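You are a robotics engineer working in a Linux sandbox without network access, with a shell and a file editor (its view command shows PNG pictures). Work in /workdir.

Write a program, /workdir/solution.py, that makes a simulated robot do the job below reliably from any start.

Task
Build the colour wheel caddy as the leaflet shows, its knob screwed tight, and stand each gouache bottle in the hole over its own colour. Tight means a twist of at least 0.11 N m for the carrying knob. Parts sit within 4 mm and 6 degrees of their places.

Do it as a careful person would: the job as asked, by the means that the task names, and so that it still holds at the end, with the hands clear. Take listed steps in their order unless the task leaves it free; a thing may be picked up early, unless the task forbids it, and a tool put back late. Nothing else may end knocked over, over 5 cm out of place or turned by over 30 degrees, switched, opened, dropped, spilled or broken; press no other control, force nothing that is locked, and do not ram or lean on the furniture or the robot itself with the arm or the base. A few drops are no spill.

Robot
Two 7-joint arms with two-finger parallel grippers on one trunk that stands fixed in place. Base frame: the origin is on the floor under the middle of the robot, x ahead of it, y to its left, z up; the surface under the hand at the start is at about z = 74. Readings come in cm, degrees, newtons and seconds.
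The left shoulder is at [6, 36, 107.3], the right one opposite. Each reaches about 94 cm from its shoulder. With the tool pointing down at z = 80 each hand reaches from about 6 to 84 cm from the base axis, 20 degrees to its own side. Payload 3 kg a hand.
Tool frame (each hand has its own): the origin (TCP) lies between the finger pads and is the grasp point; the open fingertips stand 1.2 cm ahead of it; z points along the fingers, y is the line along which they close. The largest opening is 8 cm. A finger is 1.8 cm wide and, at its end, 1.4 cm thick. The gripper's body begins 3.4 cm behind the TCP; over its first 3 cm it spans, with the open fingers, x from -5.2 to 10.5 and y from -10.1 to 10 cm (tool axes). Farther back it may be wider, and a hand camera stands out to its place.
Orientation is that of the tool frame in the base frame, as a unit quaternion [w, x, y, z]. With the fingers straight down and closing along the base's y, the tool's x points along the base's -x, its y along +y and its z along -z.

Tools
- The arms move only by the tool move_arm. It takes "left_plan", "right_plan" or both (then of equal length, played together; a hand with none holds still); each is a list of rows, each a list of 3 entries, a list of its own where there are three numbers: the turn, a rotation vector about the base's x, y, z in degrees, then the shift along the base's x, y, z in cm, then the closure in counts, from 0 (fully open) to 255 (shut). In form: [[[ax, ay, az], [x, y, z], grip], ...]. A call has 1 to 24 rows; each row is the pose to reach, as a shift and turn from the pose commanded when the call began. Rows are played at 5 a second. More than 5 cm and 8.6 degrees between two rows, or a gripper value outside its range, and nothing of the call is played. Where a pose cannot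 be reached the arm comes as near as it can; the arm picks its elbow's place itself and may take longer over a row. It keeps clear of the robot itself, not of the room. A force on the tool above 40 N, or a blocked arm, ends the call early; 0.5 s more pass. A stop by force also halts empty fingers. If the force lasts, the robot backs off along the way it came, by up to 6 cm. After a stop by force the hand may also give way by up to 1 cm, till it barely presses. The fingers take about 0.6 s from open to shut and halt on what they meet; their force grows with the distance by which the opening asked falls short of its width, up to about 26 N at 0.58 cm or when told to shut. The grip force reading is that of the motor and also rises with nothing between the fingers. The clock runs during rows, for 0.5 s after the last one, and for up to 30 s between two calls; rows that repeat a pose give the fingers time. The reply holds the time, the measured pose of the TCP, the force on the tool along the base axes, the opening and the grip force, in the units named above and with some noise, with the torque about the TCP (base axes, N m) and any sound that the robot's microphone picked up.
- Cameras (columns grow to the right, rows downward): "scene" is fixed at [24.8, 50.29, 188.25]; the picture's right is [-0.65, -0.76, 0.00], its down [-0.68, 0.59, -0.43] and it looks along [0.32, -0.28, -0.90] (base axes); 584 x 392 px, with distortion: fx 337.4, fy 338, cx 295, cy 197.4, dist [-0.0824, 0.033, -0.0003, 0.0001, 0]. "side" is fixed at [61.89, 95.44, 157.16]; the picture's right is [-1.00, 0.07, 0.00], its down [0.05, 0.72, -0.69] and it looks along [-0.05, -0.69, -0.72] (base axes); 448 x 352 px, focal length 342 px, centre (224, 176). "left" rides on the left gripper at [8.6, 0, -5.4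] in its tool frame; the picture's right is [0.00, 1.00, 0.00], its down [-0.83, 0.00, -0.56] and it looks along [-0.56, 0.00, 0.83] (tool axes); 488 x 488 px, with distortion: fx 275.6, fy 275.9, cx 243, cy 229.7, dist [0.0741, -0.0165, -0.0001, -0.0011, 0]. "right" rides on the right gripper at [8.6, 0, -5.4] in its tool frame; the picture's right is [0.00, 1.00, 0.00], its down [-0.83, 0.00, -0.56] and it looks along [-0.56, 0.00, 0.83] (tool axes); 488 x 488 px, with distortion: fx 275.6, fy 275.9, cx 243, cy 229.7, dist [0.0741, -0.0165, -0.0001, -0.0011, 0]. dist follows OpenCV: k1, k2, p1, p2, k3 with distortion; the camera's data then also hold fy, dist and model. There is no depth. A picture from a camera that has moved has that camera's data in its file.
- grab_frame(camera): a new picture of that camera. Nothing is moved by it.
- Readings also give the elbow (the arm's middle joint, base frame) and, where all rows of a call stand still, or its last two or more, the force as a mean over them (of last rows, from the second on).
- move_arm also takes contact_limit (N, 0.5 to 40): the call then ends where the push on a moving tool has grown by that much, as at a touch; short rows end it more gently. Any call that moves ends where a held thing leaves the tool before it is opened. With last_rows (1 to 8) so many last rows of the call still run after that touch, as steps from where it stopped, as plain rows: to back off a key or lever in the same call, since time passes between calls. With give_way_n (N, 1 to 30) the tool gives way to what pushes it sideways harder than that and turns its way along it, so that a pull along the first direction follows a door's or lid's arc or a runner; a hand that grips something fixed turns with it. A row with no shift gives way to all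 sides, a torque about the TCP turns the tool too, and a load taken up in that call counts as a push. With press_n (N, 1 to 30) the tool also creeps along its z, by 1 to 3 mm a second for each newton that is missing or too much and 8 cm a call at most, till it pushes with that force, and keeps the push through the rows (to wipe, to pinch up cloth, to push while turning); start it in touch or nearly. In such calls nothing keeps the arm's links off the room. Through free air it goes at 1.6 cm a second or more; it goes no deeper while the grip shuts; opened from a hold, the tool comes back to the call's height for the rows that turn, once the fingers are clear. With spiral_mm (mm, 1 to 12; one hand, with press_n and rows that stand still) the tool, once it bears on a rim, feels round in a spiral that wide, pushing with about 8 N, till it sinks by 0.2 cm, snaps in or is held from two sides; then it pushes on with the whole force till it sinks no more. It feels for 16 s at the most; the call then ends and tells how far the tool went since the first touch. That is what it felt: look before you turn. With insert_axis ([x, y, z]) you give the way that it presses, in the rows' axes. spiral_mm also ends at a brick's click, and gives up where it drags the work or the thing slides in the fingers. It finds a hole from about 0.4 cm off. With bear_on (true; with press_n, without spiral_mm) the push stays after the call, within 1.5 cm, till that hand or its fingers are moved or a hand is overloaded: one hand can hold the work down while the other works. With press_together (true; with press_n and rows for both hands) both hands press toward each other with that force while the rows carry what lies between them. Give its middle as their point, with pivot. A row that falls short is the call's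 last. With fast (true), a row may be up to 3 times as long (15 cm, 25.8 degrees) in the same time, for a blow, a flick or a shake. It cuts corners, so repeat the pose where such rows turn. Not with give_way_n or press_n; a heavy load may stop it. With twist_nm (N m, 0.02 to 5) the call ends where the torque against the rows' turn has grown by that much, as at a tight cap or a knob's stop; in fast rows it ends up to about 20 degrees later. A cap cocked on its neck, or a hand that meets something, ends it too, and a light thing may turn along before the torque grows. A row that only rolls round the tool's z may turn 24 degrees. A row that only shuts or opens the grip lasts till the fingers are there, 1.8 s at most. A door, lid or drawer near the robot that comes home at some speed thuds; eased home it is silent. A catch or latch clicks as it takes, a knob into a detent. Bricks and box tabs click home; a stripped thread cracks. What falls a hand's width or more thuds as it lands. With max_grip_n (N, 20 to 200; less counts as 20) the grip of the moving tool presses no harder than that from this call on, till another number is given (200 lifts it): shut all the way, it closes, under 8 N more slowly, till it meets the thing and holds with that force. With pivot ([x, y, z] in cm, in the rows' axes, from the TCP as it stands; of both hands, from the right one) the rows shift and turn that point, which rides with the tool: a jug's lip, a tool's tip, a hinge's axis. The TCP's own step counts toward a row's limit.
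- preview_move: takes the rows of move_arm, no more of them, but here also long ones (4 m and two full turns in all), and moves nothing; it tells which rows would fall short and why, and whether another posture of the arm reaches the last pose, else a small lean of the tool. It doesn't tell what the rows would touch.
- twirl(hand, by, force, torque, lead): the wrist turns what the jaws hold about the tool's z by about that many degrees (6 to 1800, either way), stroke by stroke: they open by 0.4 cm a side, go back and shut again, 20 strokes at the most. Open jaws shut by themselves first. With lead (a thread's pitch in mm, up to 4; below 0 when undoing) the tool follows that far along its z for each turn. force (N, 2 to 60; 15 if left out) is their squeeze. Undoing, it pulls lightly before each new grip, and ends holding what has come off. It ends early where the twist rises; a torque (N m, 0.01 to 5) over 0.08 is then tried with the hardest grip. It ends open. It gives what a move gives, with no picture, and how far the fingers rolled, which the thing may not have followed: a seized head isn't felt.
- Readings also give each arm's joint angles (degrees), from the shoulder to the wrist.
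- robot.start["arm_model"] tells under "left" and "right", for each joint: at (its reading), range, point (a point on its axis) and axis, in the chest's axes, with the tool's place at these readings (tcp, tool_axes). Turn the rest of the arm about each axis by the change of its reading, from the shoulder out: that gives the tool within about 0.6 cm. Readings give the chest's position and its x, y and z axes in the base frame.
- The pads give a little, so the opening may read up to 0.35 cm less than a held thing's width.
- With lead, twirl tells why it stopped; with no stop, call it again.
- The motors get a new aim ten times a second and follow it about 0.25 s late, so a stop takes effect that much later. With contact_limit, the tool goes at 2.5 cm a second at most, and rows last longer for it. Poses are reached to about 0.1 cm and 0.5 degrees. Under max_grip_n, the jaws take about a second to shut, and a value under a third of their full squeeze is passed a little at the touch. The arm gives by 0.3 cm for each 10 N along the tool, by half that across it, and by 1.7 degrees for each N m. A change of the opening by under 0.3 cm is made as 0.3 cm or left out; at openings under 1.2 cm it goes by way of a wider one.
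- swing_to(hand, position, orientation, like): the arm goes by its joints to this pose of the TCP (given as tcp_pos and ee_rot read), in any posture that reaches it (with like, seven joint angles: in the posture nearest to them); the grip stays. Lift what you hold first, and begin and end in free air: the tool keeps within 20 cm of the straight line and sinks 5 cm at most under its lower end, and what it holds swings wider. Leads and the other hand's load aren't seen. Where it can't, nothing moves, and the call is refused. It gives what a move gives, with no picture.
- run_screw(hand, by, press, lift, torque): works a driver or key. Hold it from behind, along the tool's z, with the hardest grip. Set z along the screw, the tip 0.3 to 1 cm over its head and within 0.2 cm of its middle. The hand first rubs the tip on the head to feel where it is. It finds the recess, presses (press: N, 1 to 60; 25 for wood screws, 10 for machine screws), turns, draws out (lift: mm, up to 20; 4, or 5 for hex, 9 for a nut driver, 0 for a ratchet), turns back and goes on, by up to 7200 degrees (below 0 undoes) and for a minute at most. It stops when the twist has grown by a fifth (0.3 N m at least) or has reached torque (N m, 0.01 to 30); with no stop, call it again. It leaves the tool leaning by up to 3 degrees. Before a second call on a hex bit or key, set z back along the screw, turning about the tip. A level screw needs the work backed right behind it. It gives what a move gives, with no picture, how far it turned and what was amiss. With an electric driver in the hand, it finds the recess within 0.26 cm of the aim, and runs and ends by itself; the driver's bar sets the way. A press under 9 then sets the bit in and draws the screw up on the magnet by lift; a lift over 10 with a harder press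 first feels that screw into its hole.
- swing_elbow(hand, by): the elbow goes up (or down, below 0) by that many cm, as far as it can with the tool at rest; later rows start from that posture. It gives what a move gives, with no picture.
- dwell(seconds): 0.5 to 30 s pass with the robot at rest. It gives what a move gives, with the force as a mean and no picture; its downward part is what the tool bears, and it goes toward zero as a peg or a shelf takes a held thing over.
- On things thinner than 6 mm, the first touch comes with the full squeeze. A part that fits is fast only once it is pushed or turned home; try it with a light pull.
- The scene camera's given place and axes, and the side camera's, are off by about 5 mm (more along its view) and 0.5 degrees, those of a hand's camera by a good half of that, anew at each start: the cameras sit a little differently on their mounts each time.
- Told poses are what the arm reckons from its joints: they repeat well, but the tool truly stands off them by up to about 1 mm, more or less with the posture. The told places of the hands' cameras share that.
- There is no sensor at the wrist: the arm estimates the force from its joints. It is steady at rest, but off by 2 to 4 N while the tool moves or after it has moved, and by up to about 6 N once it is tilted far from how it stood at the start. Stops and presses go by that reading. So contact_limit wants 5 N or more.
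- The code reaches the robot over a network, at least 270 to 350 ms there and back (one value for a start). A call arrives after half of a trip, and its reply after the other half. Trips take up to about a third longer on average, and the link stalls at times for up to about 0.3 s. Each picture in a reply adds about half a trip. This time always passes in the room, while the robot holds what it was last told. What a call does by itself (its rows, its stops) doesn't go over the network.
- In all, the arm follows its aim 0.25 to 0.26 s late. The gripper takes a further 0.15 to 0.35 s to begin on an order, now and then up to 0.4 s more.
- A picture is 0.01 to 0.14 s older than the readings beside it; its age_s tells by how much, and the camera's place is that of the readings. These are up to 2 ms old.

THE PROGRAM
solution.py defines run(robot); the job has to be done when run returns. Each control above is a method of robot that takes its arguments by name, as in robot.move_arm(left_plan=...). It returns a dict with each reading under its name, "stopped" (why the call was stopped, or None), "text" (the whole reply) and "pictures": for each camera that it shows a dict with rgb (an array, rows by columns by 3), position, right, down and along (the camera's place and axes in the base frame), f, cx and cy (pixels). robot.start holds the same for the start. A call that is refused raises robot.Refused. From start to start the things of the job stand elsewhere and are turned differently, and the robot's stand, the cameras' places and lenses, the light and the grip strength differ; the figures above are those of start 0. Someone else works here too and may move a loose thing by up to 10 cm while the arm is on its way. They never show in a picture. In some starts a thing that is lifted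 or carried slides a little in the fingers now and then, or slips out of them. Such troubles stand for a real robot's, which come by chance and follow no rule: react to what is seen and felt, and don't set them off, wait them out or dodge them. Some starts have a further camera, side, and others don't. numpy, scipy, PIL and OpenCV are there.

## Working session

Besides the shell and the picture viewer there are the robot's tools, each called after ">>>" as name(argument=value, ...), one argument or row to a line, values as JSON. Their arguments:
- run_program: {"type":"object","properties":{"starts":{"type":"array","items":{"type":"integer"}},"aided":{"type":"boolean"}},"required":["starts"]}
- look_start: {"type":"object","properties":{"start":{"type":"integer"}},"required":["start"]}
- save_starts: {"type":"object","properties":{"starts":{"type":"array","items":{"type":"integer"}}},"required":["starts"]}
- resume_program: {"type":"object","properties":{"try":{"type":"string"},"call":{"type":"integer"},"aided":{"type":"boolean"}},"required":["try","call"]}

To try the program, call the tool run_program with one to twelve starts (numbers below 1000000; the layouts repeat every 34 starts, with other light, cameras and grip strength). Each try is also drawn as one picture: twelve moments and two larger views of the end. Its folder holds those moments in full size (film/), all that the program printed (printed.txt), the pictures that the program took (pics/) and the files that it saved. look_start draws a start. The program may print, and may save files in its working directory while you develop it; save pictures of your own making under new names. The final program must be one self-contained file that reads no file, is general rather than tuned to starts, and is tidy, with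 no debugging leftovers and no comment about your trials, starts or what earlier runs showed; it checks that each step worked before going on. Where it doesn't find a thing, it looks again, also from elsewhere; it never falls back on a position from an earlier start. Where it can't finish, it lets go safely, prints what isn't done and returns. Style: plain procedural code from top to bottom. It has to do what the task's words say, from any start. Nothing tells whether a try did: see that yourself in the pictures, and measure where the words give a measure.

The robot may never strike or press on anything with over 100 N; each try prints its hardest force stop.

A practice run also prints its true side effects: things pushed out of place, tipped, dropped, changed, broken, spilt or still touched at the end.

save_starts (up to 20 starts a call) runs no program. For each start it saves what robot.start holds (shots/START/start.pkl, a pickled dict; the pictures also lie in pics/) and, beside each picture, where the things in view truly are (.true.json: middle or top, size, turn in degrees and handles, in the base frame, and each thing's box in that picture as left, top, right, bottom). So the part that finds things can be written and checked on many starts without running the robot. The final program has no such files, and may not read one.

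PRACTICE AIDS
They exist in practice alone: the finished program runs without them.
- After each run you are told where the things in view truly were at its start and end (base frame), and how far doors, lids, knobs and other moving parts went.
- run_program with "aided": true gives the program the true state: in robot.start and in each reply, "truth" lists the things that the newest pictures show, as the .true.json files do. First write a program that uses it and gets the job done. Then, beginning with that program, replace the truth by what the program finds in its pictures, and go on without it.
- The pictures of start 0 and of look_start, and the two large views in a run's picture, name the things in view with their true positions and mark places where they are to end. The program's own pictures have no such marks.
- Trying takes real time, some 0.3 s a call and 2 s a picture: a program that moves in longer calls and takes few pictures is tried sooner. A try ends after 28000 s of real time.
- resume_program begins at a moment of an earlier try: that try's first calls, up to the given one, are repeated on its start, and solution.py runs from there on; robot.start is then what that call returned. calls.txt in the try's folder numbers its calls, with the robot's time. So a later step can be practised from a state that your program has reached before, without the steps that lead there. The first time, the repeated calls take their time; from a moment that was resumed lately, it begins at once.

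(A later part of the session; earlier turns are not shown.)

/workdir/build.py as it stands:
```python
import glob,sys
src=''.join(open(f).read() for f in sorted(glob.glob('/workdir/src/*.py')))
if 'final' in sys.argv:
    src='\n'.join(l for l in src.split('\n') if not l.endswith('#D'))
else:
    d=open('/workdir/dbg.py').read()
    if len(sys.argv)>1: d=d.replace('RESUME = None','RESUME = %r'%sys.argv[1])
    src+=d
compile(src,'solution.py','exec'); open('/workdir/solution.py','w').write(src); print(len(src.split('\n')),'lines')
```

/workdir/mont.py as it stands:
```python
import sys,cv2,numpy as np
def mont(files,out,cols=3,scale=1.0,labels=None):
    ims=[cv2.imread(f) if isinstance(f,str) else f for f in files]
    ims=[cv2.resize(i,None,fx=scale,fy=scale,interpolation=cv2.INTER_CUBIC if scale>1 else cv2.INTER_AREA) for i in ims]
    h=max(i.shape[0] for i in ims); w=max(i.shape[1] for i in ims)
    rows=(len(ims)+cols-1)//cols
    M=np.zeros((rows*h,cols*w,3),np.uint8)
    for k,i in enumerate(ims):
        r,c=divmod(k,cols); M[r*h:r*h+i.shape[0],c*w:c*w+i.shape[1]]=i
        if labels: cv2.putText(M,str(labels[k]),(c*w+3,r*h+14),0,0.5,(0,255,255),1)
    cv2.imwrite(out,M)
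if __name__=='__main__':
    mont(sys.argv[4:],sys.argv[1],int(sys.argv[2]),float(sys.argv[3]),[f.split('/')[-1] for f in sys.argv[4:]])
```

```bash
cd /workdir && cat src/d_arm.py src/e_stock.py
```

```text
# ---------------------------------------------------------------- the arms and the room around them

def forward(hand, q):
    """Tool places and axes, and the joints' points and axes, for a batch of joint angles."""
    model, chest = state["arms"][hand], state["chest"]
    R, shift, points, axes = np.tile(np.eye(3), (len(q), 1, 1)), np.zeros((len(q), 3)), [], []
    for j, (axis, point) in enumerate(zip(unit(model["axis"]), np.array(model["point"]))):
        points.append(R @ point + shift)
        axes.append(R @ axis)
        joint = turn((q[:, j] - model["at"][j])[:, None] * axis)
        shift = shift + np.einsum("nij,nj->ni", R, point - joint @ point)
        R = R @ joint
    return R @ model["tcp"] + shift + chest, R @ np.array(model["tool_axes"]).T, np.stack(points, 1) + chest, np.stack(axes, 1)


def shoulder(hand):
    return state["chest"] + state["arms"][hand]["point"][0]


def inverse(hand, P, R, seed=None):
    """Elbow-up joint angles for a batch of tool poses, and whether they reach them."""
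    limits = np.array(state["arms"][hand]["range"]) + [4, -4]
    limits[3, 0] = STRAIGHT_ELBOW
    if seed is None:
        bearing = heading(P - 21 * R[:, :, 2] - shoulder(hand))
        roll = SIDE[hand] * (heading(R[:, :, 1]) - 90 - bearing)
        seed = np.tile([0.0, 15, 0, 110, 0, 50, 0], (len(P), 1))
        seed[:, 0], seed[:, 6] = -SIDE[hand] * bearing, limits[6].mean() + wrap(roll - limits[6].mean())
    q = np.array(seed, float)
    for left in range(28, -1, -1):
        p, r, points, axes = forward(hand, q)
        miss = np.c_[P - p, 20 * np.radians(turn_vector(R @ r.transpose(0, 2, 1)))]
        J = np.concatenate([np.cross(axes, p[:, None] - points), 20 * axes], 2)
        solve = J @ np.linalg.inv(J.transpose(0, 2, 1) @ J + np.eye(6))
        drift = np.radians(q) * [0, 0, -0.5, 0, 0, 0, 0] * (left > 5)
        step = drift + np.einsum("nij,nj->ni", solve, miss - np.einsum("nji,nj->ni", J, drift))
        step /= np.maximum(1, np.abs(step).max(1, keepdims=True) / 0.4)
        q = np.clip(q + np.degrees(step), limits[:, 0], limits[:, 1])
    return q, norm(miss) < 0.1


def hand_points(width):
    """Points on the hand in the tool frame, with the room that each wants around it."""
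    fingers = [(x * wide, side * (width / 2 + y * thick), z) for side in (-1, 1) for x in (-1, 0, 1) for y in (0, 0.5, 1)
               for z, wide, thick in ((1.08, 0.9, 1.4), (0, 0.9, 1.5), (-1.1, 1, 1.9), (-2.3, 1.05, 2.3))]
    body = [(x, y, -3.6) for x in np.linspace(-2, 2, 5) for y in np.linspace(-10.2, 10.2, 21)]
    body += [(x * wide, y, z) for x in (-1, 1) for y in np.linspace(-10.2, 10.2, 9) for z, wide in ((-5.5, 2.6), (-8, 3), (-11, 3.3))]
    body += [(x, y, -3.9) for x in (-5.2, -4.1, -3, 3, 4, 5, 6, 7.1, 8.2, 9.3, 10.5) for y in (-1.7, -0.6, 0.6, 1.7)]
    body += [(x, y, z) for x in (-5.2, 10.5) for y in (-1.7, 1.7) for z in (-6, -8)]
    body += [p + z * UP for p in polar(4.7, np.arange(8) * 45.0) for z in (-11, -16, -23, -30)]
    body += [(x, y, z) for x in (-2.5, 2.5) for y in (-9.5, 9.5) for z in (-13, -16.5)]
    return np.array(fingers + body, float), np.r_[np.full(len(fingers), 0.1), np.full(len(body), 0.45)]


def rim_points(thing):
    rims = [circle([0, 0, z], r, 8 + 2 * int(r))[0] for a, b, r in STACK[thing["kind"]] for z in (a, (a + b) / 2, b)]
    return point_on(thing, np.concatenate(rims))


def link_points(joints):
    """Middles of balls, LINK_RADIUS wide, that cover an arm from the elbow to the wrist."""
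    elbow, wrist = joints[:, 3], joints[:, 4]
    return np.stack([elbow, (elbow + wrist) / 2, (elbow + 3 * wrist) / 4, wrist, joints[:, 6]], 1)


def solid_distance(points, solids):
    """From points, grouped by pose, to the nearest cylinder; far ones are skipped."""
    distance = np.full(points.shape[:-1], 9.0)
    lo, hi = points.min((0, 1)), points.max((0, 1))
    for foot, axis, height, radius in solids:
        centre, extent = foot + axis * height / 2, np.abs(axis) * height / 2 + radius * np.sqrt(np.maximum(1 - axis ** 2, 0)) + 9
        if (centre + extent > lo).all() and (centre - extent < hi).all():
            near = (np.abs(points - centre) < extent).all(-1)
            distance[near] = np.minimum(distance[near], cylinder_distance(points[near], foot, axis, height, radius))
    return distance


def room_distance(hand, points, things):
    """From points, grouped by pose, to the furniture, the robot's other parts and some things."""
    other = HANDS[1 - HANDS.index(hand)]
    robot = [(flat(shoulder(h)), UP, shoulder(h)[2] + 10, 12) for h in HANDS] + [(park_place(other) - 2 * UP, UP, 40, 13)]
    distance = solid_distance(points, solids_of(things) + robot)
    if "leaflet" not in state:
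        return np.minimum(distance, points[..., 2] - state["desk"] - 12)
    board, scale = state["board"], state["scale"]
    local = (points - board["c"]) @ board["R"]
    back = (state["leaflet"]["c"] - board["c"]) @ board["R"][:, 0] + 19
    return np.min([distance, points[..., 2] - state["desk"], leaflet_distance(points) - 0.7,
                   box_distance(local, -UP, np.eye(3), [scale * BOARD_HALF[0], scale * BOARD_HALF[1], 1]),
                   box_distance(local, scale * HOLDERS_AT, np.eye(3), scale * HOLDERS_HALF),
                   local[..., 1] - state["desk ends"][0] - 1, state["desk ends"][1] + 6 - local[..., 1], back - local[..., 0]], axis=0)


def placed(P, R, points):
    return P[:, None] + np.einsum("nij,kj->nki", R, points)


def pose_costs(hand, P, R, width, things, rise=0, yielding=()):
    """How awkward each tool pose is; infinite where it collides or, up to a rise above it, is out of reach."""
    points, room = hand_points(width)
    world, cost = placed(P, R, points), np.full(len(P), np.inf)
    clear = room_distance(hand, world, things) - room
    finger = room < 0.2
    pushed = np.maximum(0.1 - solid_distance(world, solids_of(yielding)), 0)
    ok = np.flatnonzero((clear.min(1) > 0) & (pushed[:, ~finger].max(1) == 0) & (pushed.max(1) < 1.3))
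    if not len(ok):
        return cost
    q, reached = inverse(hand, P[ok], R[ok])
    if rise:
        reached &= inverse(hand, P[ok] + rise * UP, R[ok], q)[1]
    limits = np.array(state["arms"][hand]["range"])
    links = room_distance(hand, link_points(forward(hand, q)[2]), things).min(1) - LINK_RADIUS
    cloth = np.maximum(on_grid(state["cloth"], world[ok]) - world[ok, :, 2], 0)
    value = (3 * ramp(clear[ok][:, finger].min(1), 0.9, 0) ** 2 + 3 * ramp(clear[ok][:, ~finger].min(1), 2, 0) ** 2
             + 8 * pushed[ok].max(1) + 1.5 * cloth[:, finger].max(1) + 0.7 * cloth[:, ~finger].max(1)
             + 2 * ramp(q[:, 3], 65, STRAIGHT_ELBOW) ** 2 + np.abs(q[:, 4]) / 100 + np.abs(q[:, 6] - limits[6].mean()) / 400
             + 2 * ramp(np.minimum(q - limits[:, 0], limits[:, 1] - q).min(1), 25, 4) ** 2)
    cost[ok] = np.where(reached & (links > 0), value, np.inf)
    return cost


# ---------------------------------------------------------------- moving

def command(name, **arguments):
    state["reading"] = getattr(state["robot"], name)(**arguments)
    note(name, {k: v for k, v in arguments.items() if k not in ("left_plan", "right_plan", "like", "orientation", "position")}, brief=1)  #D
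    return state["reading"]


def pose(hand):
    w, x, y, z = state["reading"][hand + "_ee_rot"]
    return np.array(state["reading"][hand + "_tcp_pos"], float), Rotation.from_quat([x, y, z, w]).as_matrix()


def opening(hand):
    return state["reading"][hand + "_gripper_width"]


def move(hand, P, R=None, step=3.0, rest=0, **options):
    """Go straight to a pose; tells why the move was stopped, if it was."""
    here, axes = pose(hand)
    shift, spin = P - here, np.zeros(3) if R is None else turn_vector(R @ axes.T)
    count = int(np.clip(np.ceil(max(norm(shift) / step, norm(spin) / 7)), 1, 24 - rest))
    rows = [[list(spin * k / count), list(shift * k / count), state["grip"][hand]] for k in range(1, count + 1)]
    return command("move_arm", **{hand + "_plan": rows + rows[-1:] * rest}, **options)["stopped"]


def free_move(hand, P, R=None, step=3.0):
    """A move that is meant to touch nothing."""
    stopped = move(hand, P, R, step)
    if stopped or norm(pose(hand)[0] - P) > 1:
        raise RuntimeError(f"the {hand} hand did not get where it should ({stopped})")


def set_opening(hand, width):
    state["grip"][hand] = int(np.clip(255 * (1 - width / 8), 0, 255))
    move(hand, pose(hand)[0], rest=2)


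def all_things():
    return caddy() + state["loose"]


def path_room(hand, postures, points):
    """The least room on the way by the joints from posture to posture."""
    q = np.concatenate([np.linspace(a, b, 2 + int(np.abs(b - a).max() / 2.5)) for a, b in zip(postures, postures[1:])])
    P, R, joints, _ = forward(hand, q)
    room = room_distance(hand, placed(P, R, points), all_things()).min(1)
    return np.minimum(room, room_distance(hand, link_points(joints), all_things()).min(1) - LINK_RADIUS)


def travel(hand, P, R):
    """Rise straight up, swing over everything to above a pose, and sink straight to it."""
    here, axes = pose(hand)
    points = hand_points(opening(hand))[0]
    if state["held"]:
        points = np.r_[points, rim_points(state["held"])]
    hang = [-(points @ r[2]).min() for r in (axes, R)]
    middle_way = shoulder(hand) + polar(44, heading((here + P) / 2 - shoulder(hand)))
    now, best = np.array([state["reading"][hand + "_joint angles"]]), None
    for detour, level in [(d, z) for d in (0, 1) for z in (13.5, 17.5, 22, 27)]:
        places = [p + UP * max(0, state["desk"] + level + h - p[2]) for p, h in zip((here, P), hang)]
        turned = [axes, R]
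        if detour:
            places.insert(1, flat(middle_way) + UP * (state["desk"] + level + max(hang) + 4))
            turned.insert(1, tool_axes(heading(R[:, 1]) - 90))
        q, reached = inverse(hand, np.array(places), np.array(turned))
        if places[0][2] > here[2] + 0.3:
            q[:1], reached[:1] = inverse(hand, places[0][None], axes[None], now)
        else:
            q[0], reached[0] = now[0], True
        if reached.all():
            room = path_room(hand, q, points)
            wanted = min(2.0, room[0] - 0.3, room[-1] - 0.3)
            if best is None or room.min() > best[0]:
                best = room.min(), places, turned, q
            if room.min() > max(wanted, 0.5):
                best = room.min(), places, turned, q
                break
    if best is None or best[0] < 0:
        raise RuntimeError(f"no clear way for the {hand} hand")
    _, places, turned, q = best
    note("travel", hand, P, "level", level, "detour", detour, "room %.1f" % best[0], "q", q[-1].round())  #D
    if places[0][2] > here[2] + 0.3:
        free_move(hand, places[0], axes, 4)
    for place, axes, posture in zip(places[1:], turned[1:], q[1:]):
        x, y, z, w = Rotation.from_matrix(axes).as_quat()
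        reply = command("swing_to", hand=hand, position=list(place), orientation=[w, x, y, z], like=list(posture))
        if reply["stopped"]:
            raise RuntimeError(f"the {hand} arm's swing was stopped ({reply['stopped']})")
    if places[-1][2] > P[2] + 0.3:
        free_move(hand, P, R, 4)


def park_place(hand):
    return np.array([28, 33 * SIDE[hand], DESK_HEIGHT + 36])


def park(hand):
    if norm(pose(hand)[0] - park_place(hand)) > 2:
        travel(hand, park_place(hand), tool_axes(0))


def make_way_for(hand):
    park(HANDS[1 - HANDS.index(hand)])


def look(hand):
    picture = state["robot"].grab_frame(camera=hand)["pictures"][hand]
    note("look", hand, count=1)  #D
    return make_view(picture, hand, opening(hand))


def look_at(point, count, hands=HANDS, height=24.0):
    """Pictures of a place from several sides, taken by the hand that gets there best."""
    yaws, pitches = (a.ravel() for a in np.meshgrid(np.arange(0, 360, 30.0), [20, 10, 0, -12, -25, -40]))
    R = np.array([tool_axes(yaw, pitch) for yaw, pitch in zip(yaws, pitches)])
    eyes = flat(point) + (state["desk"] + height) * UP - polar((state["desk"] + height - point[2]) * np.tan(np.radians(20 - pitches)), yaws)
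    P = eyes - R @ CAMERA_AT
    costs = {h: pose_costs(h, P, R, 8, all_things()) + np.abs(pitches) / 30 for h in hands}
    hand = min(hands, key=lambda h: np.sort(np.minimum(costs[h], 20))[:12].sum() - 4 * (norm(pose(h)[0] - park_place(h)) > 2))
    traits, chosen = np.c_[eyes / 12, R[:, :, 0], 2.5 * R[:, :, 2]], []
    for _ in range(count):
        novelty = np.min([np.minimum(norm(traits - traits[k]), 2) for k in chosen] + [np.full(len(P), 2)], axis=0)
        merit = 2 * novelty - costs[hand]
        if np.isfinite(merit.max()):
            chosen.append(int(merit.argmax()))
    if chosen:
        make_way_for(hand)
        widen(hand)
    views = []
    for k in sorted(chosen, key=lambda k: wrap(yaws[k] - heading(point - shoulder(hand)) + 45 * SIDE[hand])):
        travel(hand, P[k], R[k])
        views.append(look(hand))
    return views


def widen(hand):
    if state["grip"][hand]:
        set_opening(hand, 8)


# ---------------------------------------------------------------- what is where

def kind_of(slot):
    return "bottle" if slot in HUE else slot.split()[0]


def seat(slot):
    """The place of a part in the caddy."""
    if slot in HUE:
        local = polar(BOTTLE_RING, 45 * list(HUE).index(slot)) - POCKET_DEPTH * UP
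    elif slot in PILLARS:
        local = polar(PIN_RING, 45 + 90 * PILLARS.index(slot)) - PEG * UP
    else:
        local = (PILLAR_BODY + PLATE_THICK + BOSS * (slot == "knob")) * UP
    return make(kind_of(slot), point_on(state["base"], local), state["base"]["R"], slot=slot)


def caddy():
    return [state["base"]] + [seat(slot) for slot in state["built"]] if state["base"] else []


def others(thing):
    return [t for t in all_things() if t is not thing and t.get("slot", 0) != thing.get("slot", 1)]


def loose(kind):
    return [t for t in state["loose"] if t["kind"] == kind]


def lacking(kind):
    return sum(kind_of(slot) == kind for slot in SLOTS if slot not in state["built"]) - len(loose(kind))


def forget(thing):
    state["loose"] = [t for t in state["loose"] if t is not thing]


def is_there(thing, views):
    """Whether the views bear out a fitted thing."""
    if thing["kind"] == "bottle" and tilt(thing) > 30:
        foot = side_colours(thing, views, others(thing), 0.3, 0.9) + side_colours(thing, views, others(thing), 4.6, 6.8)
        return thing["score"] > 0.33 and mean_likeness(foot, thing["paint"]) > 0.2
    return thing["score"] > (0.36 if thing["kind"] == "pillar" else 0.42)


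def in_sight(thing, views):
    ends = point_on(thing, [[0, 0, 0.3], [0, 0, length(thing["kind"]) / 2], [0, 0, length(thing["kind"])]])
    solids = solids_of(others(thing))
    return [v for v in views if sees(v, ends, solids).sum() > 1 and norm(camera(v)[0] - ends[1]) < 48]


def follow(thing, views, slack=0.6):
    """Bring a loose thing's pose up to date; false if it is no longer there."""
    rest = others(thing)
    again = refine(thing, views, rest, slack)
    if not is_there(again, views) and tilt(thing) > 30:
        across = unit(np.cross(thing["R"][:, 2], UP))
        seeds = [dict(thing, c=thing["c"] + k * across) for k in (-2.4, -1.2, 1.2, 2.4)]
        again = max((refine(seed, views, rest, 0.9) for seed in seeds), key=lambda t: t["score"])
    note("follow", thing["kind"], thing.get("paint"), middle(again), "moved", middle(again) - middle(thing), "tilt %.1f score %.2f" % (tilt(again), again["score"]), truth_error(again))  #D
    if is_there(again, views):
        thing.update(again)
    return is_there(again, views)


def name_bottles():
    """Give each loose bottle one of the paints that are still to be placed."""
    bottles, paints = loose("bottle"), [p for p in HUE if p not in state["built"]]
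    misfit = np.array([[wrap(b["hue"] - HUE[p]) ** 2 for p in paints] for b in bottles]).reshape(len(bottles), len(paints))
    named = {i: paints[k] for i, k in zip(*linear_sum_assignment(misfit)) if misfit[i, k] < 26 ** 2}
    for i, bottle in enumerate(bottles):
        bottle["paint"] = named.get(i)
        if i not in named:
            forget(bottle)


def add_bottles(bottles, views):
    for bottle in bottles:
        state["loose"].append(dict(bottle, hue=bottle_hue(bottle, views, all_things())))
    name_bottles()


def take_stock(views):
    """Check the known loose things against the views, and search the views for those that lack."""
    if not views:
        return
    for thing in list(state["loose"]):
        if len(in_sight(thing, views)) > 1 and not follow(thing, views):
            forget(thing)
    if lacking("plate"):
        state["loose"] += find_plate(views, all_things())
    if lacking("bottle"):
        add_bottles(find_standing_bottles(views, all_things()), views)
    for paint in HUE:
        known = [b["paint"] for b in loose("bottle")] + state["built"]
        alike = ("red", "orange") if paint in ("red", "orange") else (paint,)
        if any(p not in known for p in alike):
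            add_bottles(find_lying_bottle(views, all_things(), paint), views)
    if lacking("knob"):
        state["loose"] += find_knob(views, all_things())
    if lacking("pillar"):
        found = [p for p in find_pillars(views, all_things()) if all(norm(middle(p) - place) > 1 for place in state["no pillar"])]
        note("pillar scores", [(middle(p)[:2].round(), round(tilt(p)), round(p["score"], 2)) for p in found[:7]])  #D
        state["loose"] += [p for p in found[:lacking("pillar")] if is_there(p, views)]
    for thing in state["loose"]:  #D
        note("stock", thing["kind"], thing.get("paint"), "%.0f" % thing.get("hue", 0), middle(thing), "tilt %.0f score %.2f" % (tilt(thing), thing["score"]), truth_error(thing))  #D


def sweep(hand, places, yaw, pitch):
    """Pictures from those of some places over the desk that the hand can get to."""
    R = tool_axes(yaw, pitch)
    P = np.array([[x, y, state["desk"] + 29] for x, y in places], float)
    views, fine = [], np.isfinite(pose_costs(hand, P, np.tile(R, (len(P), 1, 1)), 8, all_things()))
    make_way_for(hand)
    widen(hand)
    for place in P[fine]:
        travel(hand, place, R)
        views.append(look(hand))
    return views


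def survey(turned=0):
    """Pictures of the whole desk, taken along the board; each round looks from other places."""
    board, views = state["board"], []
    shift = (0, 7, -6)[turned % 3]
    for hand in HANDS:
        columns = [c for c in np.arange(-52, 53, 17) + shift if (point_on(board, [0, c, 0])[1] > 2) == (hand == "left")]
        rows = [(v + shift / 2, u) for k, u in enumerate(columns) for v in (-27, -9, 8)[::1 - 2 * (k % 2)]]
        places = [(board["c"] + board["R"] @ [v, u, 0])[:2] for v, u in rows]
        if places:
            views += sweep(hand, places, (0, -25, 25)[turned % 3] * SIDE[hand], 5)
    return views


def set_up():
    """Find the base and the furniture, calibrate both hand cameras and take stock of the parts."""
    views = sweep("left", [(46, 42), (66, 42), (66, 18), (48, 10)], 0, 10)
    views += sweep("right", [(48, -10), (66, -6), (66, -30), (46, -30)], 0, 10)
    base = find_base(views)
    if not base:
        views += sweep("right", [(58, -18), (56, 4)], 25, 0) + sweep("left", [(56, 30), (58, 6)], -25, 0)
        base = find_base(views)
    if not base:
        raise RuntimeError("the base was not found")
    for hand in HANDS:
        state["base"] = base
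        own = [v for v in views if v["hand"] == hand] + look_at(base["c"], 5, [hand], 26)
        base = calibrate(hand, own, base, hand == HANDS[0])
        note("calibrated", hand, base["c"], "score %.2f" % base["score"], state["eye"][hand], state["scale"], truth_error(base))  #D
        if base["score"] < 0.7:
            raise RuntimeError("the base could not be measured")
    state["base"], state["desk"] = base, base["c"][2] - BASE_THICK * state["scale"] - BOARD_THICK
    find_furniture(views)
    views += survey()
    find_furniture(views)
    take_stock(views)
    find_cloth(views, all_things())
    dump("survey", views)  #D
    for turned in (1, 2):
        if any(lacking(kind) for kind in ("plate", "pillar", "knob", "bottle")):
            views += survey(turned)
            take_stock(views)


def search(kind, near):
    """Look for a thing that has gone missing: round its last place, then all over the desk."""
    if near is not None:
        take_stock(look_at(flat(near) + state["desk"] * UP, 4, height=31))
    for turned in range(3):
        if lacking(kind):
            take_stock(survey(turned))


def measure_base(views, extra=()):
    """Bring the base's pose up to date; false if it is not where it was."""
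    solids = solids_of(all_things()[1:] + list(extra))
    base = fit(state["base"], views, [0.5, 0.5, 0.15], [0, 0, 3], (8, 5, 3, 2, 2), solids)
    note("base", base["c"] - state["base"]["c"], "%.2f" % wrap(heading(base["R"][:, 0]) - heading(state["base"]["R"][:, 0])), "score %.2f" % base["score"], base["seen"], truth_error(base))  #D
    if base["score"] > 0.6:
        state["base"] = base
    return base["score"] > 0.6


def is_seated(slot, views):
    """Whether the views show a part at its place in the caddy."""
    part = seat(slot)
    found = fit(part, views, [0.15, 0.15, 0.6], [2, 2, 2 * (slot == "plate")], (7, 5, 3, 2, 2), solids_of(others(part)))
    off = middle(found) - middle(part)
    note("seated?", slot, off, "tilt %.1f score %.2f" % (tilt(found), found["score"]), found["seen"], truth_error(found))  #D
    return found["score"] > 0.42 and norm(off) < 0.35 and tilt(found) < 5
```

```bash
cd /workdir && cat src/f_handle.py src/g_run.py off.py t10.py
```

```text
# ---------------------------------------------------------------- choosing a grip

def is_upright(thing):
    return tilt(thing) < 8


def grip_width(kind, height):
    radius = [r for a, b, r in STACK[kind] if a <= height][-1]
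    return 2 * radius * state["scale"]


def grips(thing):
    """Ways to hold a thing, as (height on its axis, lean of the tool, how far the TCP stays back, slack)."""
    kind = thing["kind"]
    if kind == "plate":
        return [(1.25 + abs(lean) / 70, lean, 0, 1.6) for lean in (0, 8, -8, 15, -15)]
    if kind == "base":
        return [(6.5, lean, 0, 2.4) for lean in (0, 12, -12, 24, -24)]
    if is_upright(thing):
        heights = {"pillar": (4.2, 4.5), "bottle": (9.0, 9.55), "knob": (5.2,)}[kind]
        return [(h, lean, 0, slack) for h in heights for lean in (0, 10, -10, 20, -20, 30, -30, 42, -42) for slack in (1.8, 0.9)]
    heights, backs = {"pillar": ((2.8, 4.1), (0.68,)), "bottle": ((1.3, 2.6, 5.9, 8.8), (0.1, 0.5)), "knob": ((2.4, 5.1), (0.15, 0.45))}[kind]
    return [(h, side * lean, back, slack) for h in heights for back in backs for side in (1, -1) for slack in (2.0, 0.9)
            for lean in (40, 52, 68, 75, 90, 105, 120, 132, 160)]


def tool_poses(thing, holds):
    """The tool's places and axes for pairs of a grip and a spin about the thing's axis."""
    height, lean, back, _ = np.array([grip for grip, _ in holds], float).T
    spin, none = np.array([spin for _, spin in holds], float), np.zeros(len(holds))
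    R = turn(np.c_[none, none, spin]) @ turn(np.c_[none, lean, none]) @ TOOL_DOWN
    P = state["scale"] * height[:, None] * UP - back[:, None] * unit(flat(R[:, :, 2]))
    return thing["c"] + P @ thing["R"].T, thing["R"] @ R


def hold_costs(hand, thing, holds, things, rise=0, yielding=()):
    P, R = tool_poses(thing, holds)
    widths = np.array([grip_width(thing["kind"], grip[0]) + grip[3] for grip, _ in holds])
    cost = np.full(len(holds), np.inf)
    sensible = (R[:, 2, 2] < -0.2) & (np.abs(R[:, 2, 1]) < 0.55)
    for width in np.unique(widths[sensible]):
        k = sensible & (widths == width)
        cost[k] = pose_costs(hand, P[k], R[k], width, things, rise, yielding)
    return cost + 6 * np.abs(R[:, 2, 1])


def levelled(thing):
    """The same lying thing with its own y level."""
    axis = thing["R"][:, 2]
    if thing["kind"] in ("plate", "base") or abs(axis[2]) > 0.99:
        return thing
    return dict(thing, R=turn([0, 0, heading(axis)]) @ turn([0, tilt(thing), 0]))


def end_for_end(thing):
    return dict(thing, c=point_on(thing, [0, 0, length(thing["kind"])]), R=thing["R"] @ turn([0, 180, 0]))


def grip_cost(kind, grip):
    height, lean, back, slack = grip
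    off_middle = abs(height - 0.55 * length(kind)) * abs(np.sin(np.radians(lean)))
    return 0.25 * off_middle + 0.03 * min(abs(lean), abs(abs(lean) - 90) / 3) + 0.5 * back + 0.8 * (slack < 1) + 0.5 * (height > length(kind) - 0.5)


def choose_grip(thing, goals, ignored=()):
    """The best hand and hold that can both take a thing and bring it to one of the goals, or None."""
    rest = [t for t in others(thing) if not any(t is i for i in ignored)]
    rolling = [t for t in rest if t["kind"] in ("bottle", "knob") and tilt(t) > 60]
    firm = [t for t in rest if not any(t is r for r in rolling)]
    period = 90 if thing["kind"] == "plate" else 15
    spins, best = np.arange(0, 360, 15), None
    senses = [thing, end_for_end(thing)] if thing["kind"] == "pillar" and not is_upright(thing) else [thing]
    for hand, sense in [(h, levelled(s)) for h in HANDS for s in senses]:
        if norm(flat(thing["c"] - shoulder(hand))) > 100:
            continue
        holds = [(grip, spin) for grip in grips(thing) for spin in spins]
        taking = hold_costs(hand, sense, holds, firm, 8, rolling) + [grip_cost(thing["kind"], grip) for grip, _ in holds]
        options = {}
        for k in np.argsort(taking)[:np.isfinite(taking).sum()]:
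            options.setdefault((holds[k][0][:3], holds[k][1] % period), k)
        for goal in goals if options else []:
            leaving = [((*grip, RELEASE_SLACK), spin + more) for grip, spin in options for more in range(0, 360, period)]
            placing = hold_costs(hand, goal, leaving, rest, 14 if "slot" in goal else 8).reshape(len(options), -1).min(1)
            total = taking[list(options.values())] + placing + 0.4 * (norm(pose(hand)[0] - park_place(hand)) < 2)
            if np.isfinite(total.min()) and (best is None or total.min() < best["cost"]):
                best = dict(cost=total.min(), hand=hand, hold=holds[list(options.values())[total.argmin()]], sense=sense, goal=goal)
    return best


def free_spots(thing):
    """Level places in front of the board where either hand can set a thing down and take it again."""
    points = np.array([[x, y, 0.0] for x in range(38, 57, 2) for y in range(-26, 27, 2)])
    floor = ground(points[:, None] + np.r_[polar(6, np.arange(12) * 30.0), [[0, 0, 0]]])
    points[:, 2] = floor[:, 0]
    room = solid_distance((points + UP)[None], solids_of(others(thing)))[0]
    merit = np.where(np.ptp(floor, axis=1) == 0, np.minimum(room, 9) - 0.08 * norm(points[:, :2] - [46, 0]), -9)
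    merit[norm(flat(points - middle(thing))) < 3] -= 3
    spots = []
    for k in np.argsort(-merit):
        if len(spots) < 3 and room[k] > 5.5 and merit[k] > 0 and all(norm(points[k] - s) > 9 for s in spots):
            spots.append(points[k])
    return spots


def laid_at(kind, spot, yaw):
    radius = {"pillar": 0.75, "bottle": 1.58, "knob": 1.58}[kind]
    return lying(kind, spot + radius * state["scale"] * UP, yaw, 9 * (kind == "knob"))


def plan_for(thing, slot, ignored=()):
    """The next move for a thing: into its place if it can go there, else to stand or lie in the open."""
    plans = [choose_grip(thing, [seat(slot)], ignored)] if slot and (is_upright(thing) or slot == "plate") else []
    if plans and plans[0] and plans[0]["cost"] < 6:
        return plans[0]
    spots = free_spots(thing)
    if thing["kind"] != "plate":
        stand = choose_grip(thing, [make(thing["kind"], spot) for spot in spots], ignored)
        plans.append(stand and dict(stand, cost=stand["cost"] + 4 + 4 * thing.get("moves", 0) * is_upright(thing)))
        if not is_upright(thing) and not (stand and stand["cost"] < 5):
            lay = choose_grip(thing, [laid_at(thing["kind"], spot, 0) for spot in spots[:1]] + [laid_at(thing["kind"], spot, 180) for spot in spots[:1]], ignored)
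            plans.append(lay and dict(lay, cost=lay["cost"] + 7 + 4 * thing.get("moves", 0)))
    return min((p for p in plans if p), key=lambda p: p["cost"], default=None)


# ---------------------------------------------------------------- taking and carrying

def in_tool(thing, P, R):
    return dict(thing, c=(thing["c"] - P) @ R, R=R.T @ thing["R"])


def in_room(thing, P, R):
    return dict(thing, c=P + R @ thing["c"], R=R @ thing["R"])


def check_surroundings(thing, views):
    """Follow the loose things next to one that is about to be taken."""
    for other in list(state["loose"]):
        if other is not thing and norm(middle(other) - middle(thing)) < 16 and len(in_sight(other, views)) == len(views):
            old = middle(other)
            if follow(other, views) and norm(middle(other) - old) > 1:
                raise RuntimeError(f"a {other['kind']} has moved")


def take(thing, plan):
    hand, hold = plan["hand"], plan["hold"]
    thing.update(c=plan["sense"]["c"], R=plan["sense"]["R"])
    width = grip_width(thing["kind"], hold[0][0])

    def aim():
        P, R = tool_poses(thing, [hold])
        return P[0], R[0]

    def sight(slack):
        views.append(look(hand))
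        if not follow(thing, views, slack) or norm(aim()[0] - planned) > 1.2:
            raise RuntimeError(f"the {thing['kind']} is not where it was")

    (planned, R), views = aim(), []
    over = max(rim_points(thing)[:, 2].max() + 2.2 - planned[2], 2.5)
    make_way_for(hand)
    widen(hand)
    travel(hand, planned + (over + 6) * UP, R)
    sight(0.8)
    check_surroundings(thing, views)
    state["grip"][hand] = int(255 * (1 - (width + hold[0][3]) / 8))
    free_move(hand, aim()[0] + over * UP, aim()[1], 1.6)
    sight(0.4)
    stopped = move(hand, *aim(), step=1, contact_limit=9)
    short = pose(hand)[0][2] - aim()[0][2]
    if short > 0.45:
        move(hand, pose(hand)[0] + over * UP)
        raise RuntimeError(f"the fingers met something by the {thing['kind']} ({stopped})")
    views.append(look(hand))
    again = refine(thing, views, others(thing), 0.25)
    note("at grip", middle(again) - middle(thing), "%.2f" % again["score"], truth_error(again), "tcp err", pose(hand)[0] - aim()[0])  #D
    thing.update(again if again["score"] > 0.35 else {})
    state["grip"][hand] = 255
    move(hand, pose(hand)[0], rest=4)
    if not -0.45 < opening(hand) - width < 0.35:
        set_opening(hand, width + hold[0][3])
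        move(hand, pose(hand)[0] + over * UP)
        raise RuntimeError(f"the grip on the {thing['kind']} missed")
    held = in_tool(thing, views[-1]["P"], views[-1]["R"])
    square = turn_onto(held["R"][:, 2], held["R"][:, 2] * [1, 0, 1])
    gripped = point_on(held, hold[0][0] * UP)
    state["held"] = dict(held, c=gripped * [1, 0, 1] + square @ (held["c"] - gripped), R=square @ held["R"], width=opening(hand), hand=hand)
    forget(thing)


def lift(hand):
    """Raise what was taken; a lying bottle is first drawn out from under the cloth."""
    P, R = pose(hand)
    thing = in_room(state["held"], P, R)
    under = on_grid(state["cloth"], point_on(thing, np.arange(3, 11)[:, None] * UP)).max() > state["desk"] + 1.5
    if thing["kind"] == "bottle" and not is_upright(thing) and under:
        points = np.r_[hand_points(opening(hand))[0], rim_points(state["held"])]
        ways = [P + 1.2 * UP + np.linspace(0, 1, 9)[:, None] * (rise * UP - far * unit(flat(thing["R"][:, 2])))
                for far, rise in ((8, 1), (8, 4), (6, 1), (6, 4), (4, 1), (4, 4), (2, 3))]
        for way in ways:
            if solid_distance(placed(way, np.tile(R, (9, 1, 1)), points), solids_of([t for t in all_things() if tilt(t) < 60])).min() > 0.6:
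                free_move(hand, way[0], R, 0.6)
                free_move(hand, way[-1], R, 1)
                break
    free_move(hand, pose(hand)[0] + 2 * UP, R, 1)
    free_move(hand, pose(hand)[0] + 4 * UP, R, 2)


def check_hold(hand, view):
    """See how the held thing sits in the fingers; raises if it is gone."""
    held = state["held"]
    if opening(hand) < 0.6 * held["width"]:
        raise RuntimeError(f"the {held['kind']} has slipped out of the fingers")
    own = [dict(view, P=np.zeros(3), R=np.eye(3))]
    found = fit(held, own, [0.25, 0.15, 0.25], [1, 3, 1], (8, 5, 3, 2, 2))
    note("hold", held["kind"], "shift", middle(found) - middle(held), "turn", turn_vector(found["R"] @ held["R"].T), "score %.2f" % found["score"], "w %.2f" % (opening(hand) - held["width"]), "est", truth_error(in_room(held, view["P"], view["R"])), "fit", truth_error(in_room(found, view["P"], view["R"])))  #D
    dump("hold", (own[0], held, view["P"], view["R"]))  #D
    state["held"] = dict(held, c=held["c"] + (middle(found) - middle(held)) * [0, 0.5, 0])


def tool_for(goal, R):
    """The tool pose nearest to the axes R that brings the held thing to a goal."""
    held = state["held"]
    R = turn_onto(R @ held["R"][:, 2], goal["R"][:, 2]) @ R
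    if held["kind"] == "plate":
        R = turn([0, 0, wrap(heading(goal["R"][:, 0]) - heading(R @ held["R"][:, 0]), 90)]) @ R
    return goal["c"] - R @ held["c"], R


def choose_release(hand, goal):
    """The best tool pose for leaving the held thing at a goal."""
    held = state["held"]
    R = np.array([goal["R"] @ turn([0, 0, spin]) @ held["R"].T for spin in range(0, 360, 90 if held["kind"] == "plate" else 5)])
    P = goal["c"] - R @ held["c"]
    cost = pose_costs(hand, P, R, held["width"] + 0.1 + RELEASE_SLACK, all_things(), 14 if "slot" in goal else 8) + 6 * np.abs(R[:, 2, 1])
    if not np.isfinite(cost.min()):
        raise RuntimeError(f"no way to set the {held['kind']} down as it is held")
    note("release cost %.2f" % cost.min())  #D
    return P[cost.argmin()], R[cost.argmin()]


def let_go(hand, rise):
    held, state["held"] = state["held"], None
    set_opening(hand, held["width"] + 0.1 + RELEASE_SLACK)
    free_move(hand, pose(hand)[0] + 2.5 * UP, None, 0.9)
    free_move(hand, pose(hand)[0] + (rise - 2.5) * UP)
    return held


def set_down(hand, goal):
    """Stand or lay the held thing on the desk."""
    P, R = choose_release(hand, goal)
    travel(hand, P + 5 * UP, R)
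    check_hold(hand, look(hand))
    P, R = tool_for(goal, R)
    free_move(hand, P + 2 * UP, R, 1.5)
    free_move(hand, P + 0.6 * UP, R, 0.7)
    move(hand, P - 0.8 * UP, R, 0.12, contact_limit=5)
    note("touch down", pose(hand)[0] - P)  #D
    move(hand, pose(hand)[0] + 0.06 * UP)
    thing = in_room(state["held"], *pose(hand))
    thing = dict(thing, R=goal["R"] if is_upright(goal) else thing["R"], moves=thing.get("moves", 0) + 1)
    state["loose"].append(thing)
    let_go(hand, 7)
    if not follow(thing, [look(hand)], 0.8):
        forget(thing)
        search(thing["kind"], thing["c"])


# ---------------------------------------------------------------- fitting the parts

def aim_for(slot, hand, views):
    """The place for the held part, measured anew from the views."""
    carried = [in_room(state["held"], views[-1]["P"], views[-1]["R"])]
    if not measure_base(views[-1:], carried):
        raise RuntimeError("the caddy is not where it was")
    goal = seat(slot)
    if "plate" in state["built"]:
        plate = seat("plate")
        found = fit(plate, views[-1:], [0.2, 0.2, 0.05], [0, 0, 2], (5, 3, 2, 2), solids_of(others(plate) + carried))
        note("plate", found["c"] - plate["c"], "%.2f" % wrap(heading(found["R"][:, 0]) - heading(plate["R"][:, 0])), "score %.2f" % found["score"])  #D
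        if found["score"] > 0.5 and slot in HUE:
            goal["c"] = goal["c"] + 0.6 * flat(found["c"] + (goal["c"] - plate["c"]) @ plate["R"] @ found["R"].T - goal["c"])
    return goal


def feel_in(hand, P, R, depth):
    """Lower the held part to a tool pose; where it meets a rim, try a little to the sides."""
    along = unit(np.cross(R[:, 1], UP))
    offsets = [(0, 0), (1, 0), (-1, 0), (0, 1), (0, -1), (2, 0), (-2, 0), (1.3, 1.3), (-1.3, -1.3), (1.3, -1.3), (-1.3, 1.3), (3, 0), (-3, 0)]
    for a, b in offsets:
        target = P + 0.1 * (a * along + b * np.cross(UP, along))
        if a or b:
            move(hand, flat(target) + (pose(hand)[0][2] + 0.5) * UP, R, 0.3)
            move(hand, flat(target) + (pose(hand)[0][2] - 0.25) * UP, R, 0.3)
        stopped = move(hand, target - 0.35 * UP, R, max(0.15, (pose(hand)[0][2] - P[2] + 0.4) / 20), contact_limit=6)
        short = pose(hand)[0][2] - P[2]
        note("feel", a, b, "err", pose(hand)[0] - target, stopped, state["reading"][hand + "_wrist_force"])  #D
        if short < depth:
            return True
    return False


def put_in(hand, slot):
    """Bring the held part over its place in the caddy and lower it home."""
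    rim, depth = {"pillar": (PEG, 0.35), "plate": (length("base") - PILLAR_BODY, 0.35), "knob": (1.2, 1.5),
                  "bottle": (POCKET_DEPTH + PILLAR_BODY + PLATE_THICK, 0.35)}[kind_of(slot)]
    rim *= state["scale"]
    P, R = choose_release(hand, seat(slot))
    travel(hand, P + (rim + 4) * UP, R)
    views = [look(hand)]
    check_hold(hand, views[-1])
    P, R = tool_for(aim_for(slot, hand, views), R)
    free_move(hand, P + (rim + 2.4) * UP, R, 1)
    free_move(hand, P + (rim + 1.2) * UP, R, 0.7)
    views.append(look(hand))
    check_hold(hand, views[-1])
    P, R = tool_for(aim_for(slot, hand, views), R)
    for height in (0.75, 0.4):
        free_move(hand, P + (rim + height) * UP, R, 0.4)
    note("over", slot, "err", pose(hand)[0] - P - (rim + 0.4) * UP, turn_vector(pose(hand)[1] @ R.T))  #D
    if not feel_in(hand, P, R, depth):
        move(hand, pose(hand)[0] + (rim + 2) * UP)
        raise RuntimeError(f"the {kind_of(slot)} does not go in")
    if slot == "knob":
        screw_down(hand)
    move(hand, pose(hand)[0] + 0.08 * UP)
    state["built"].append(slot)
    let_go(hand, 6)
    views = [look(hand)]
    free_move(hand, pose(hand)[0] + 6 * UP)
    views.append(look(hand))
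    measure_base(views)
    if not is_seated(slot, views):
        pass


def screw_down(hand):
    raise SystemExit("knob on rod")


def fill(slot):
    """Get the right loose part into a slot, by as many moves as that takes."""
    kind = kind_of(slot)
    for _ in range(8):
        if slot in state["built"]:
            return
        parts = [t for t in loose(kind) if t.get("paint", slot) == slot]
        if not parts:
            search(kind, None)
            continue
        thing = min(parts, key=lambda t: (not is_upright(t), -t.get("moves", 0), -t["score"]))
        plan = plan_for(thing, slot)
        note("PLAN", slot, middle(thing), "tilt %.0f" % tilt(thing), plan and (plan["hand"], plan["hold"], "cost %.1f" % plan["cost"], "slot" in plan["goal"], plan["goal"]["c"], tilt(plan["goal"]).round()), loud=1)  #D
        if not plan:
            raise RuntimeError("no plan")
        take(thing, plan)
        lift(plan["hand"])
        check_hold(plan["hand"], look(plan["hand"]))  #D
        if "slot" in plan["goal"]:
            put_in(plan["hand"], slot)
        else:
            set_down(plan["hand"], plan["goal"])


def run(robot):
    state.update(robot=robot, reading=robot.start, held=None, base=None, loose=[], built=[], desk=DESK_HEIGHT, scale=0.97,
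                 eye={h: np.zeros(6) for h in HANDS}, calibrated={h: False for h in HANDS}, grip={h: 0 for h in HANDS},
                 white={h: np.array([215.0, 195, 170]) for h in HANDS}, cloth=np.zeros(GRID.shape[:2], np.float32))
    state["no pillar"] = []
    if not resume(robot):  #D
        state.update(arms=robot.start["arm_model"], chest=np.array(robot.start["chest position"]))
        set_up()
    for slot in SLOTS:
        checkpoint(slot)  #D
        fill(slot)
    for hand in HANDS:
        park(hand)
import glob,pickle,sys,time
import numpy as np, cv2
from mont import mont
from truth import short
np.set_printoptions(precision=2,suppress=True,linewidth=170)
for f in sorted(glob.glob('/workdir/src/*.py')): exec(compile(open(f).read(),f,'exec'))
exec(open('/workdir/dbg.py').read())
def note(*a,**k):
    if LOUD[0]: print(*a)
LOUD=[0]
def dump(*a): pass
def fresh():
    state.clear(); state.update(scale=0.97,eye={h:np.zeros(6) for h in HANDS},calibrated={h:False for h in HANDS})
def old(s):
    D=pickle.load(open(f'/workdir/runs/008_start{s}/views.pkl','rb')); fresh()
    return {k:make_view(v,v['hand'],v['width']) for k,v in D['V'].items()},D['truth']
def bgr(v): return np.clip(v['image'],0,255).astype(np.uint8)[:,:,::-1].copy()
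def overlay(things,v,z=2,solids=(),crop=None):
    im=cv2.resize(bgr(v),None,fx=z,fy=z,interpolation=cv2.INTER_CUBIC); U=[]
    for t in things:
        p,_=visible_outline(t,v,solids)
        for u in project(v,point_on(t,p)): cv2.circle(im,tuple(np.round(u*z+(z-1)/2).astype(int)),1,(255,0,255),-1)
    if crop:
        u=(project(v,middle(things[0]))*z).astype(int); im=cv2.copyMakeBorder(im,crop,crop,crop,crop,0); u=np.clip(u,0,488*z); im=im[u[1]:u[1]+2*crop,u[0]:u[0]+2*crop]
    return im
def tget(T,n): return [t for t in T if n in t['name']]
def oldcal(s):
    V,T=old(s); c=pickle.load(open('/workdir/cal.pkl','rb'))[s]
    state.update(eye=c['eye'],scale=c['scale'],calibrated={h:True for h in HANDS}); return V,T,c['base']
def rect(v,t,w=3,lo=-1,hi=11,res=50):
    a=t['R'][:,2]; n=unit(np.cross(a,camera(v)[0]-middle(t))); s=state['scale']
    Z,X=np.meshgrid(np.arange(hi*res,lo*res,-1)/res,np.arange(-w*res,w*res)/res,indexing='ij')
    im=np.clip(sample(v['image'],project(v,t['c']+s*(Z[...,None]*a+X[...,None]*n)),cv2.INTER_CUBIC),0,255).astype(np.uint8)[:,:,::-1].copy()
    for z in range(lo,hi+1):
        y=int((hi-z)*res); cv2.line(im,(0,y),(25,y),(0,255,255),1); cv2.line(im,(2*w*res-25,y),(2*w*res,y),(0,255,255),1); cv2.putText(im,str(z),(27,y+4),0,.4,(0,255,255))
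    for x in np.arange(-w,w,.5): cv2.line(im,(int((x+w)*res),0),(int((x+w)*res),12),(0,255,255),1)
    return im
def axes_for(a): return turn_onto(UP,unit(a)) if angle_between(a,UP)<179 else turn([180,0,0])
def start_state():
    state.update(desk=74.0,white={h:np.array([215.,195,170]) for h in HANDS})
def boot(V):
    start_state(); vs=[v for k,v in V.items() if k!='up']
    b=find_base(vs)
    for h in HANDS: b=calibrate(h,[v for v in vs if v['hand']==h],b,h=='left')
    state['desk']=b['c'][2]-2.2*state['scale']-.6
    vs=[v for k,v in V.items() if k[0] in 'LR']
    find_furniture(vs); return vs,b
def err(t,T):
    c=[x for x in T if t['kind'] in x['name']]; m=middle(t)+(.5*UP if t['kind']=='plate' else 0)
    x=min(c,key=lambda x:norm(m-x['centre'])); e=m-x['centre']
    return '%s e%s tilt %.0f/%d sc %.2f'%(short(x['name']),e,tilt(t),x['tilt'],t['score']) if norm(e)<2 else 'FALSE %s tilt %.0f sc %.2f'%(m,tilt(t),t['score'])
def allthings(s):
    V,T=old(s); vs,b=boot(V); th=[b]; th+=find_plate(vs,th); th+=find_standing_bottles(vs,th)
    for t in tget(T,'bottle'):
        if t['tilt']>5: th+=find_lying_bottle(vs,th,t['name'].split()[0])
    th+=find_knob(vs,th); th+=find_pillars(vs,th)[:4]
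    return V,T,vs,th
from off import *
def setup(s):
    st,th=pickle.load(open(f'v/th{s}.pkl','rb')); S0=pickle.load(open(f'shots/{s}/start.pkl','rb')); V,T=old(s); state.update(st)
    state.update(reading=S0,arms=S0['arm_model'],chest=np.array(S0['chest position']),held=None,base=th[0],loose=th[1:],built=[])
    vs=[v for k,v in V.items() if k[0] in 'LR']; find_cloth(vs,th)
    for b in loose('bottle'): b['hue']=bottle_hue(b,vs,others(b))
    name_bottles()
for s in map(int,sys.argv[1:]):
    setup(s); print('==',s)
    for slot in SLOTS:
        th=[t for t in loose(kind_of(slot)) if t.get('paint',slot)==slot][0]
        for i in range(4):
            t0=time.time(); p=plan_for(th,slot)
            print(slot,middle(th).round(),'t%.0f'%tilt(th),p and (p['hand'],p['hold'][0],int(p['hold'][1]),'%.1f'%p['cost'],'SLOT' if 'slot' in p['goal'] else (p['goal']['c'][:2],int(tilt(p['goal'])))),'%.1fs'%(time.time()-t0))
            if not p or 'slot' in p['goal']: break
            th.update(c=p['goal']['c'],R=p['goal']['R'],moves=th.get('moves',0)+1)
        forget(th); state['built'].append(slot)
```

View /workdir/start0/pics/000_scene.png

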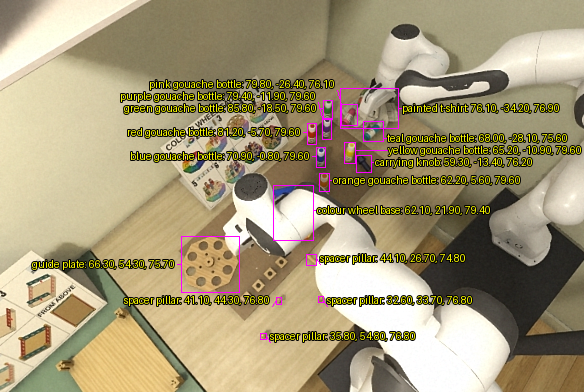

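```bash
cd /workdir && cp solution.py exp/old_solution.py && python3 build.py && ls runs | tail -5
```

```text
1609 lines
008_start11
008_start16
008_start19
008_start28
008_start7
```

>>> run_program(
  starts=[7],
  aided=true,
)

```text
start 7: the program crashed; ended at 0 s after 0 calls; force stops 0; side effects: none; picture: runs/009_start7/film.png
truly, at the start (base frame, cm): colour wheel base middle [64.3, 10.0, 79.2], turned -85.0 degrees; spacer pillar middle [40.2, 43.8, 76.7], turned -158.0 degrees; spacer pillar middle [58.9, 23.0, 77.3], turned -179.0 degrees; spacer pillar middle [57.3, 46.9, 77.3], turned -55.0 degrees; spacer pillar middle [42.4, 16.0, 76.7], turned 7.0 degrees; guide plate middle [66.7, 36.3, 75.6], turned -85.0 degrees; red gouache bottle middle [66.4, -24.8, 79.4], turned 128.0 degrees; orange gouache bottle middle [81.8, 7.6, 79.4], turned 77.0 degrees; yellow gouache bottle middle [68.8, -17.3, 79.4], turned 72.0 degrees; green gouache bottle middle [93.0, -23.2, 75.5], turned -82.0 degrees; teal gouache bottle middle [63.2, -8.8, 79.4], turned -85.0 degrees; blue gouache bottle middle [80.5, 2.0, 79.4], turned 174.0 degrees; purple gouache bottle middle [75.3, -34.2, 76.9], turned -161.0 degrees; pink gouache bottle middle [74.4, -12.7, 79.4], turned 69.0 degrees; carrying knob middle [51.6, -11.0, 75.9], turned -143.0 degrees; painted t-shirt middle [76.8, -43.1, 76.8], its own corners (two of the hem, then the upper outer ends) [[75.6, -35.1, 74.0], [76.7, -42.6, 74.1], [67.5, -48.8, 74.0], [83.9, -36.7, 74.0]], the middle of its top edge [75.4, -51.5, 74.4], 20% lying open
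truly, at the end (base frame, cm): colour wheel base middle [64.3, 10.0, 79.2], turned -85.0 degrees; spacer pillar middle [40.2, 43.8, 76.7], turned -158.0 degrees; spacer pillar middle [58.9, 23.0, 77.3], turned -179.0 degrees; spacer pillar middle [57.3, 46.9, 77.3], turned -55.0 degrees; spacer pillar middle [42.4, 16.0, 76.7], turned 7.0 degrees; guide plate middle [66.7, 36.3, 75.6], turned -85.0 degrees; red gouache bottle middle [66.4, -24.8, 79.4], turned 128.0 degrees; orange gouache bottle middle [81.8, 7.6, 79.4], turned 77.0 degrees; yellow gouache bottle middle [68.8, -17.3, 79.4], turned 72.0 degrees; green gouache bottle middle [93.0, -23.2, 75.5], turned -82.0 degrees; teal gouache bottle middle [63.2, -8.8, 79.4], turned -85.0 degrees; blue gouache bottle middle [80.5, 2.0, 79.4], turned 174.0 degrees; purple gouache bottle middle [75.3, -34.2, 76.9], turned -161.0 degrees; pink gouache bottle middle [74.4, -12.7, 79.4], turned 69.0 degrees; carrying knob middle [51.6, -11.0, 75.9], turned -143.0 degrees; painted t-shirt middle [76.8, -43.1, 76.8], its own corners (two of the hem, then the upper outer ends) [[75.6, -35.1, 74.0], [76.7, -42.6, 74.1], [67.5, -48.8, 74.0], [83.9, -36.7, 74.0]], the middle of its top edge [75.4, -51.5, 74.4], 20% lying open
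Traceback (most recent call last):
  File "solution.py", line 1540, in run
    set_up()
    ~~~~~~^^
  File "solution.py", line 1113, in set_up
    views = sweep("left", [(46, 42), (66, 42), (66, 18), (48, 10)], 0, 10)
  File "solution.py", line 1090, in sweep
    make_way_for(hand)
    ~~~~~~~~~~~~^^^^^^
  File "solution.py", line 939, in make_way_for
    park(HANDS[1 - HANDS.index(hand)])
    ~~~~^^^^^^^^^^^^^^^^^^^^^^^^^^^^^^
  File "solution.py", line 935, in park
    travel(hand, park_place(hand), tool_axes(0))
    ~~~~~~^^^^^^^^^^^^^^^^^^^^^^^^^^^^^^^^^^^^^^
  File "solution.py", line 915, in travel
    raise RuntimeError(f"no clear way for the {hand} hand")
RuntimeError: no clear way for the right hand
```

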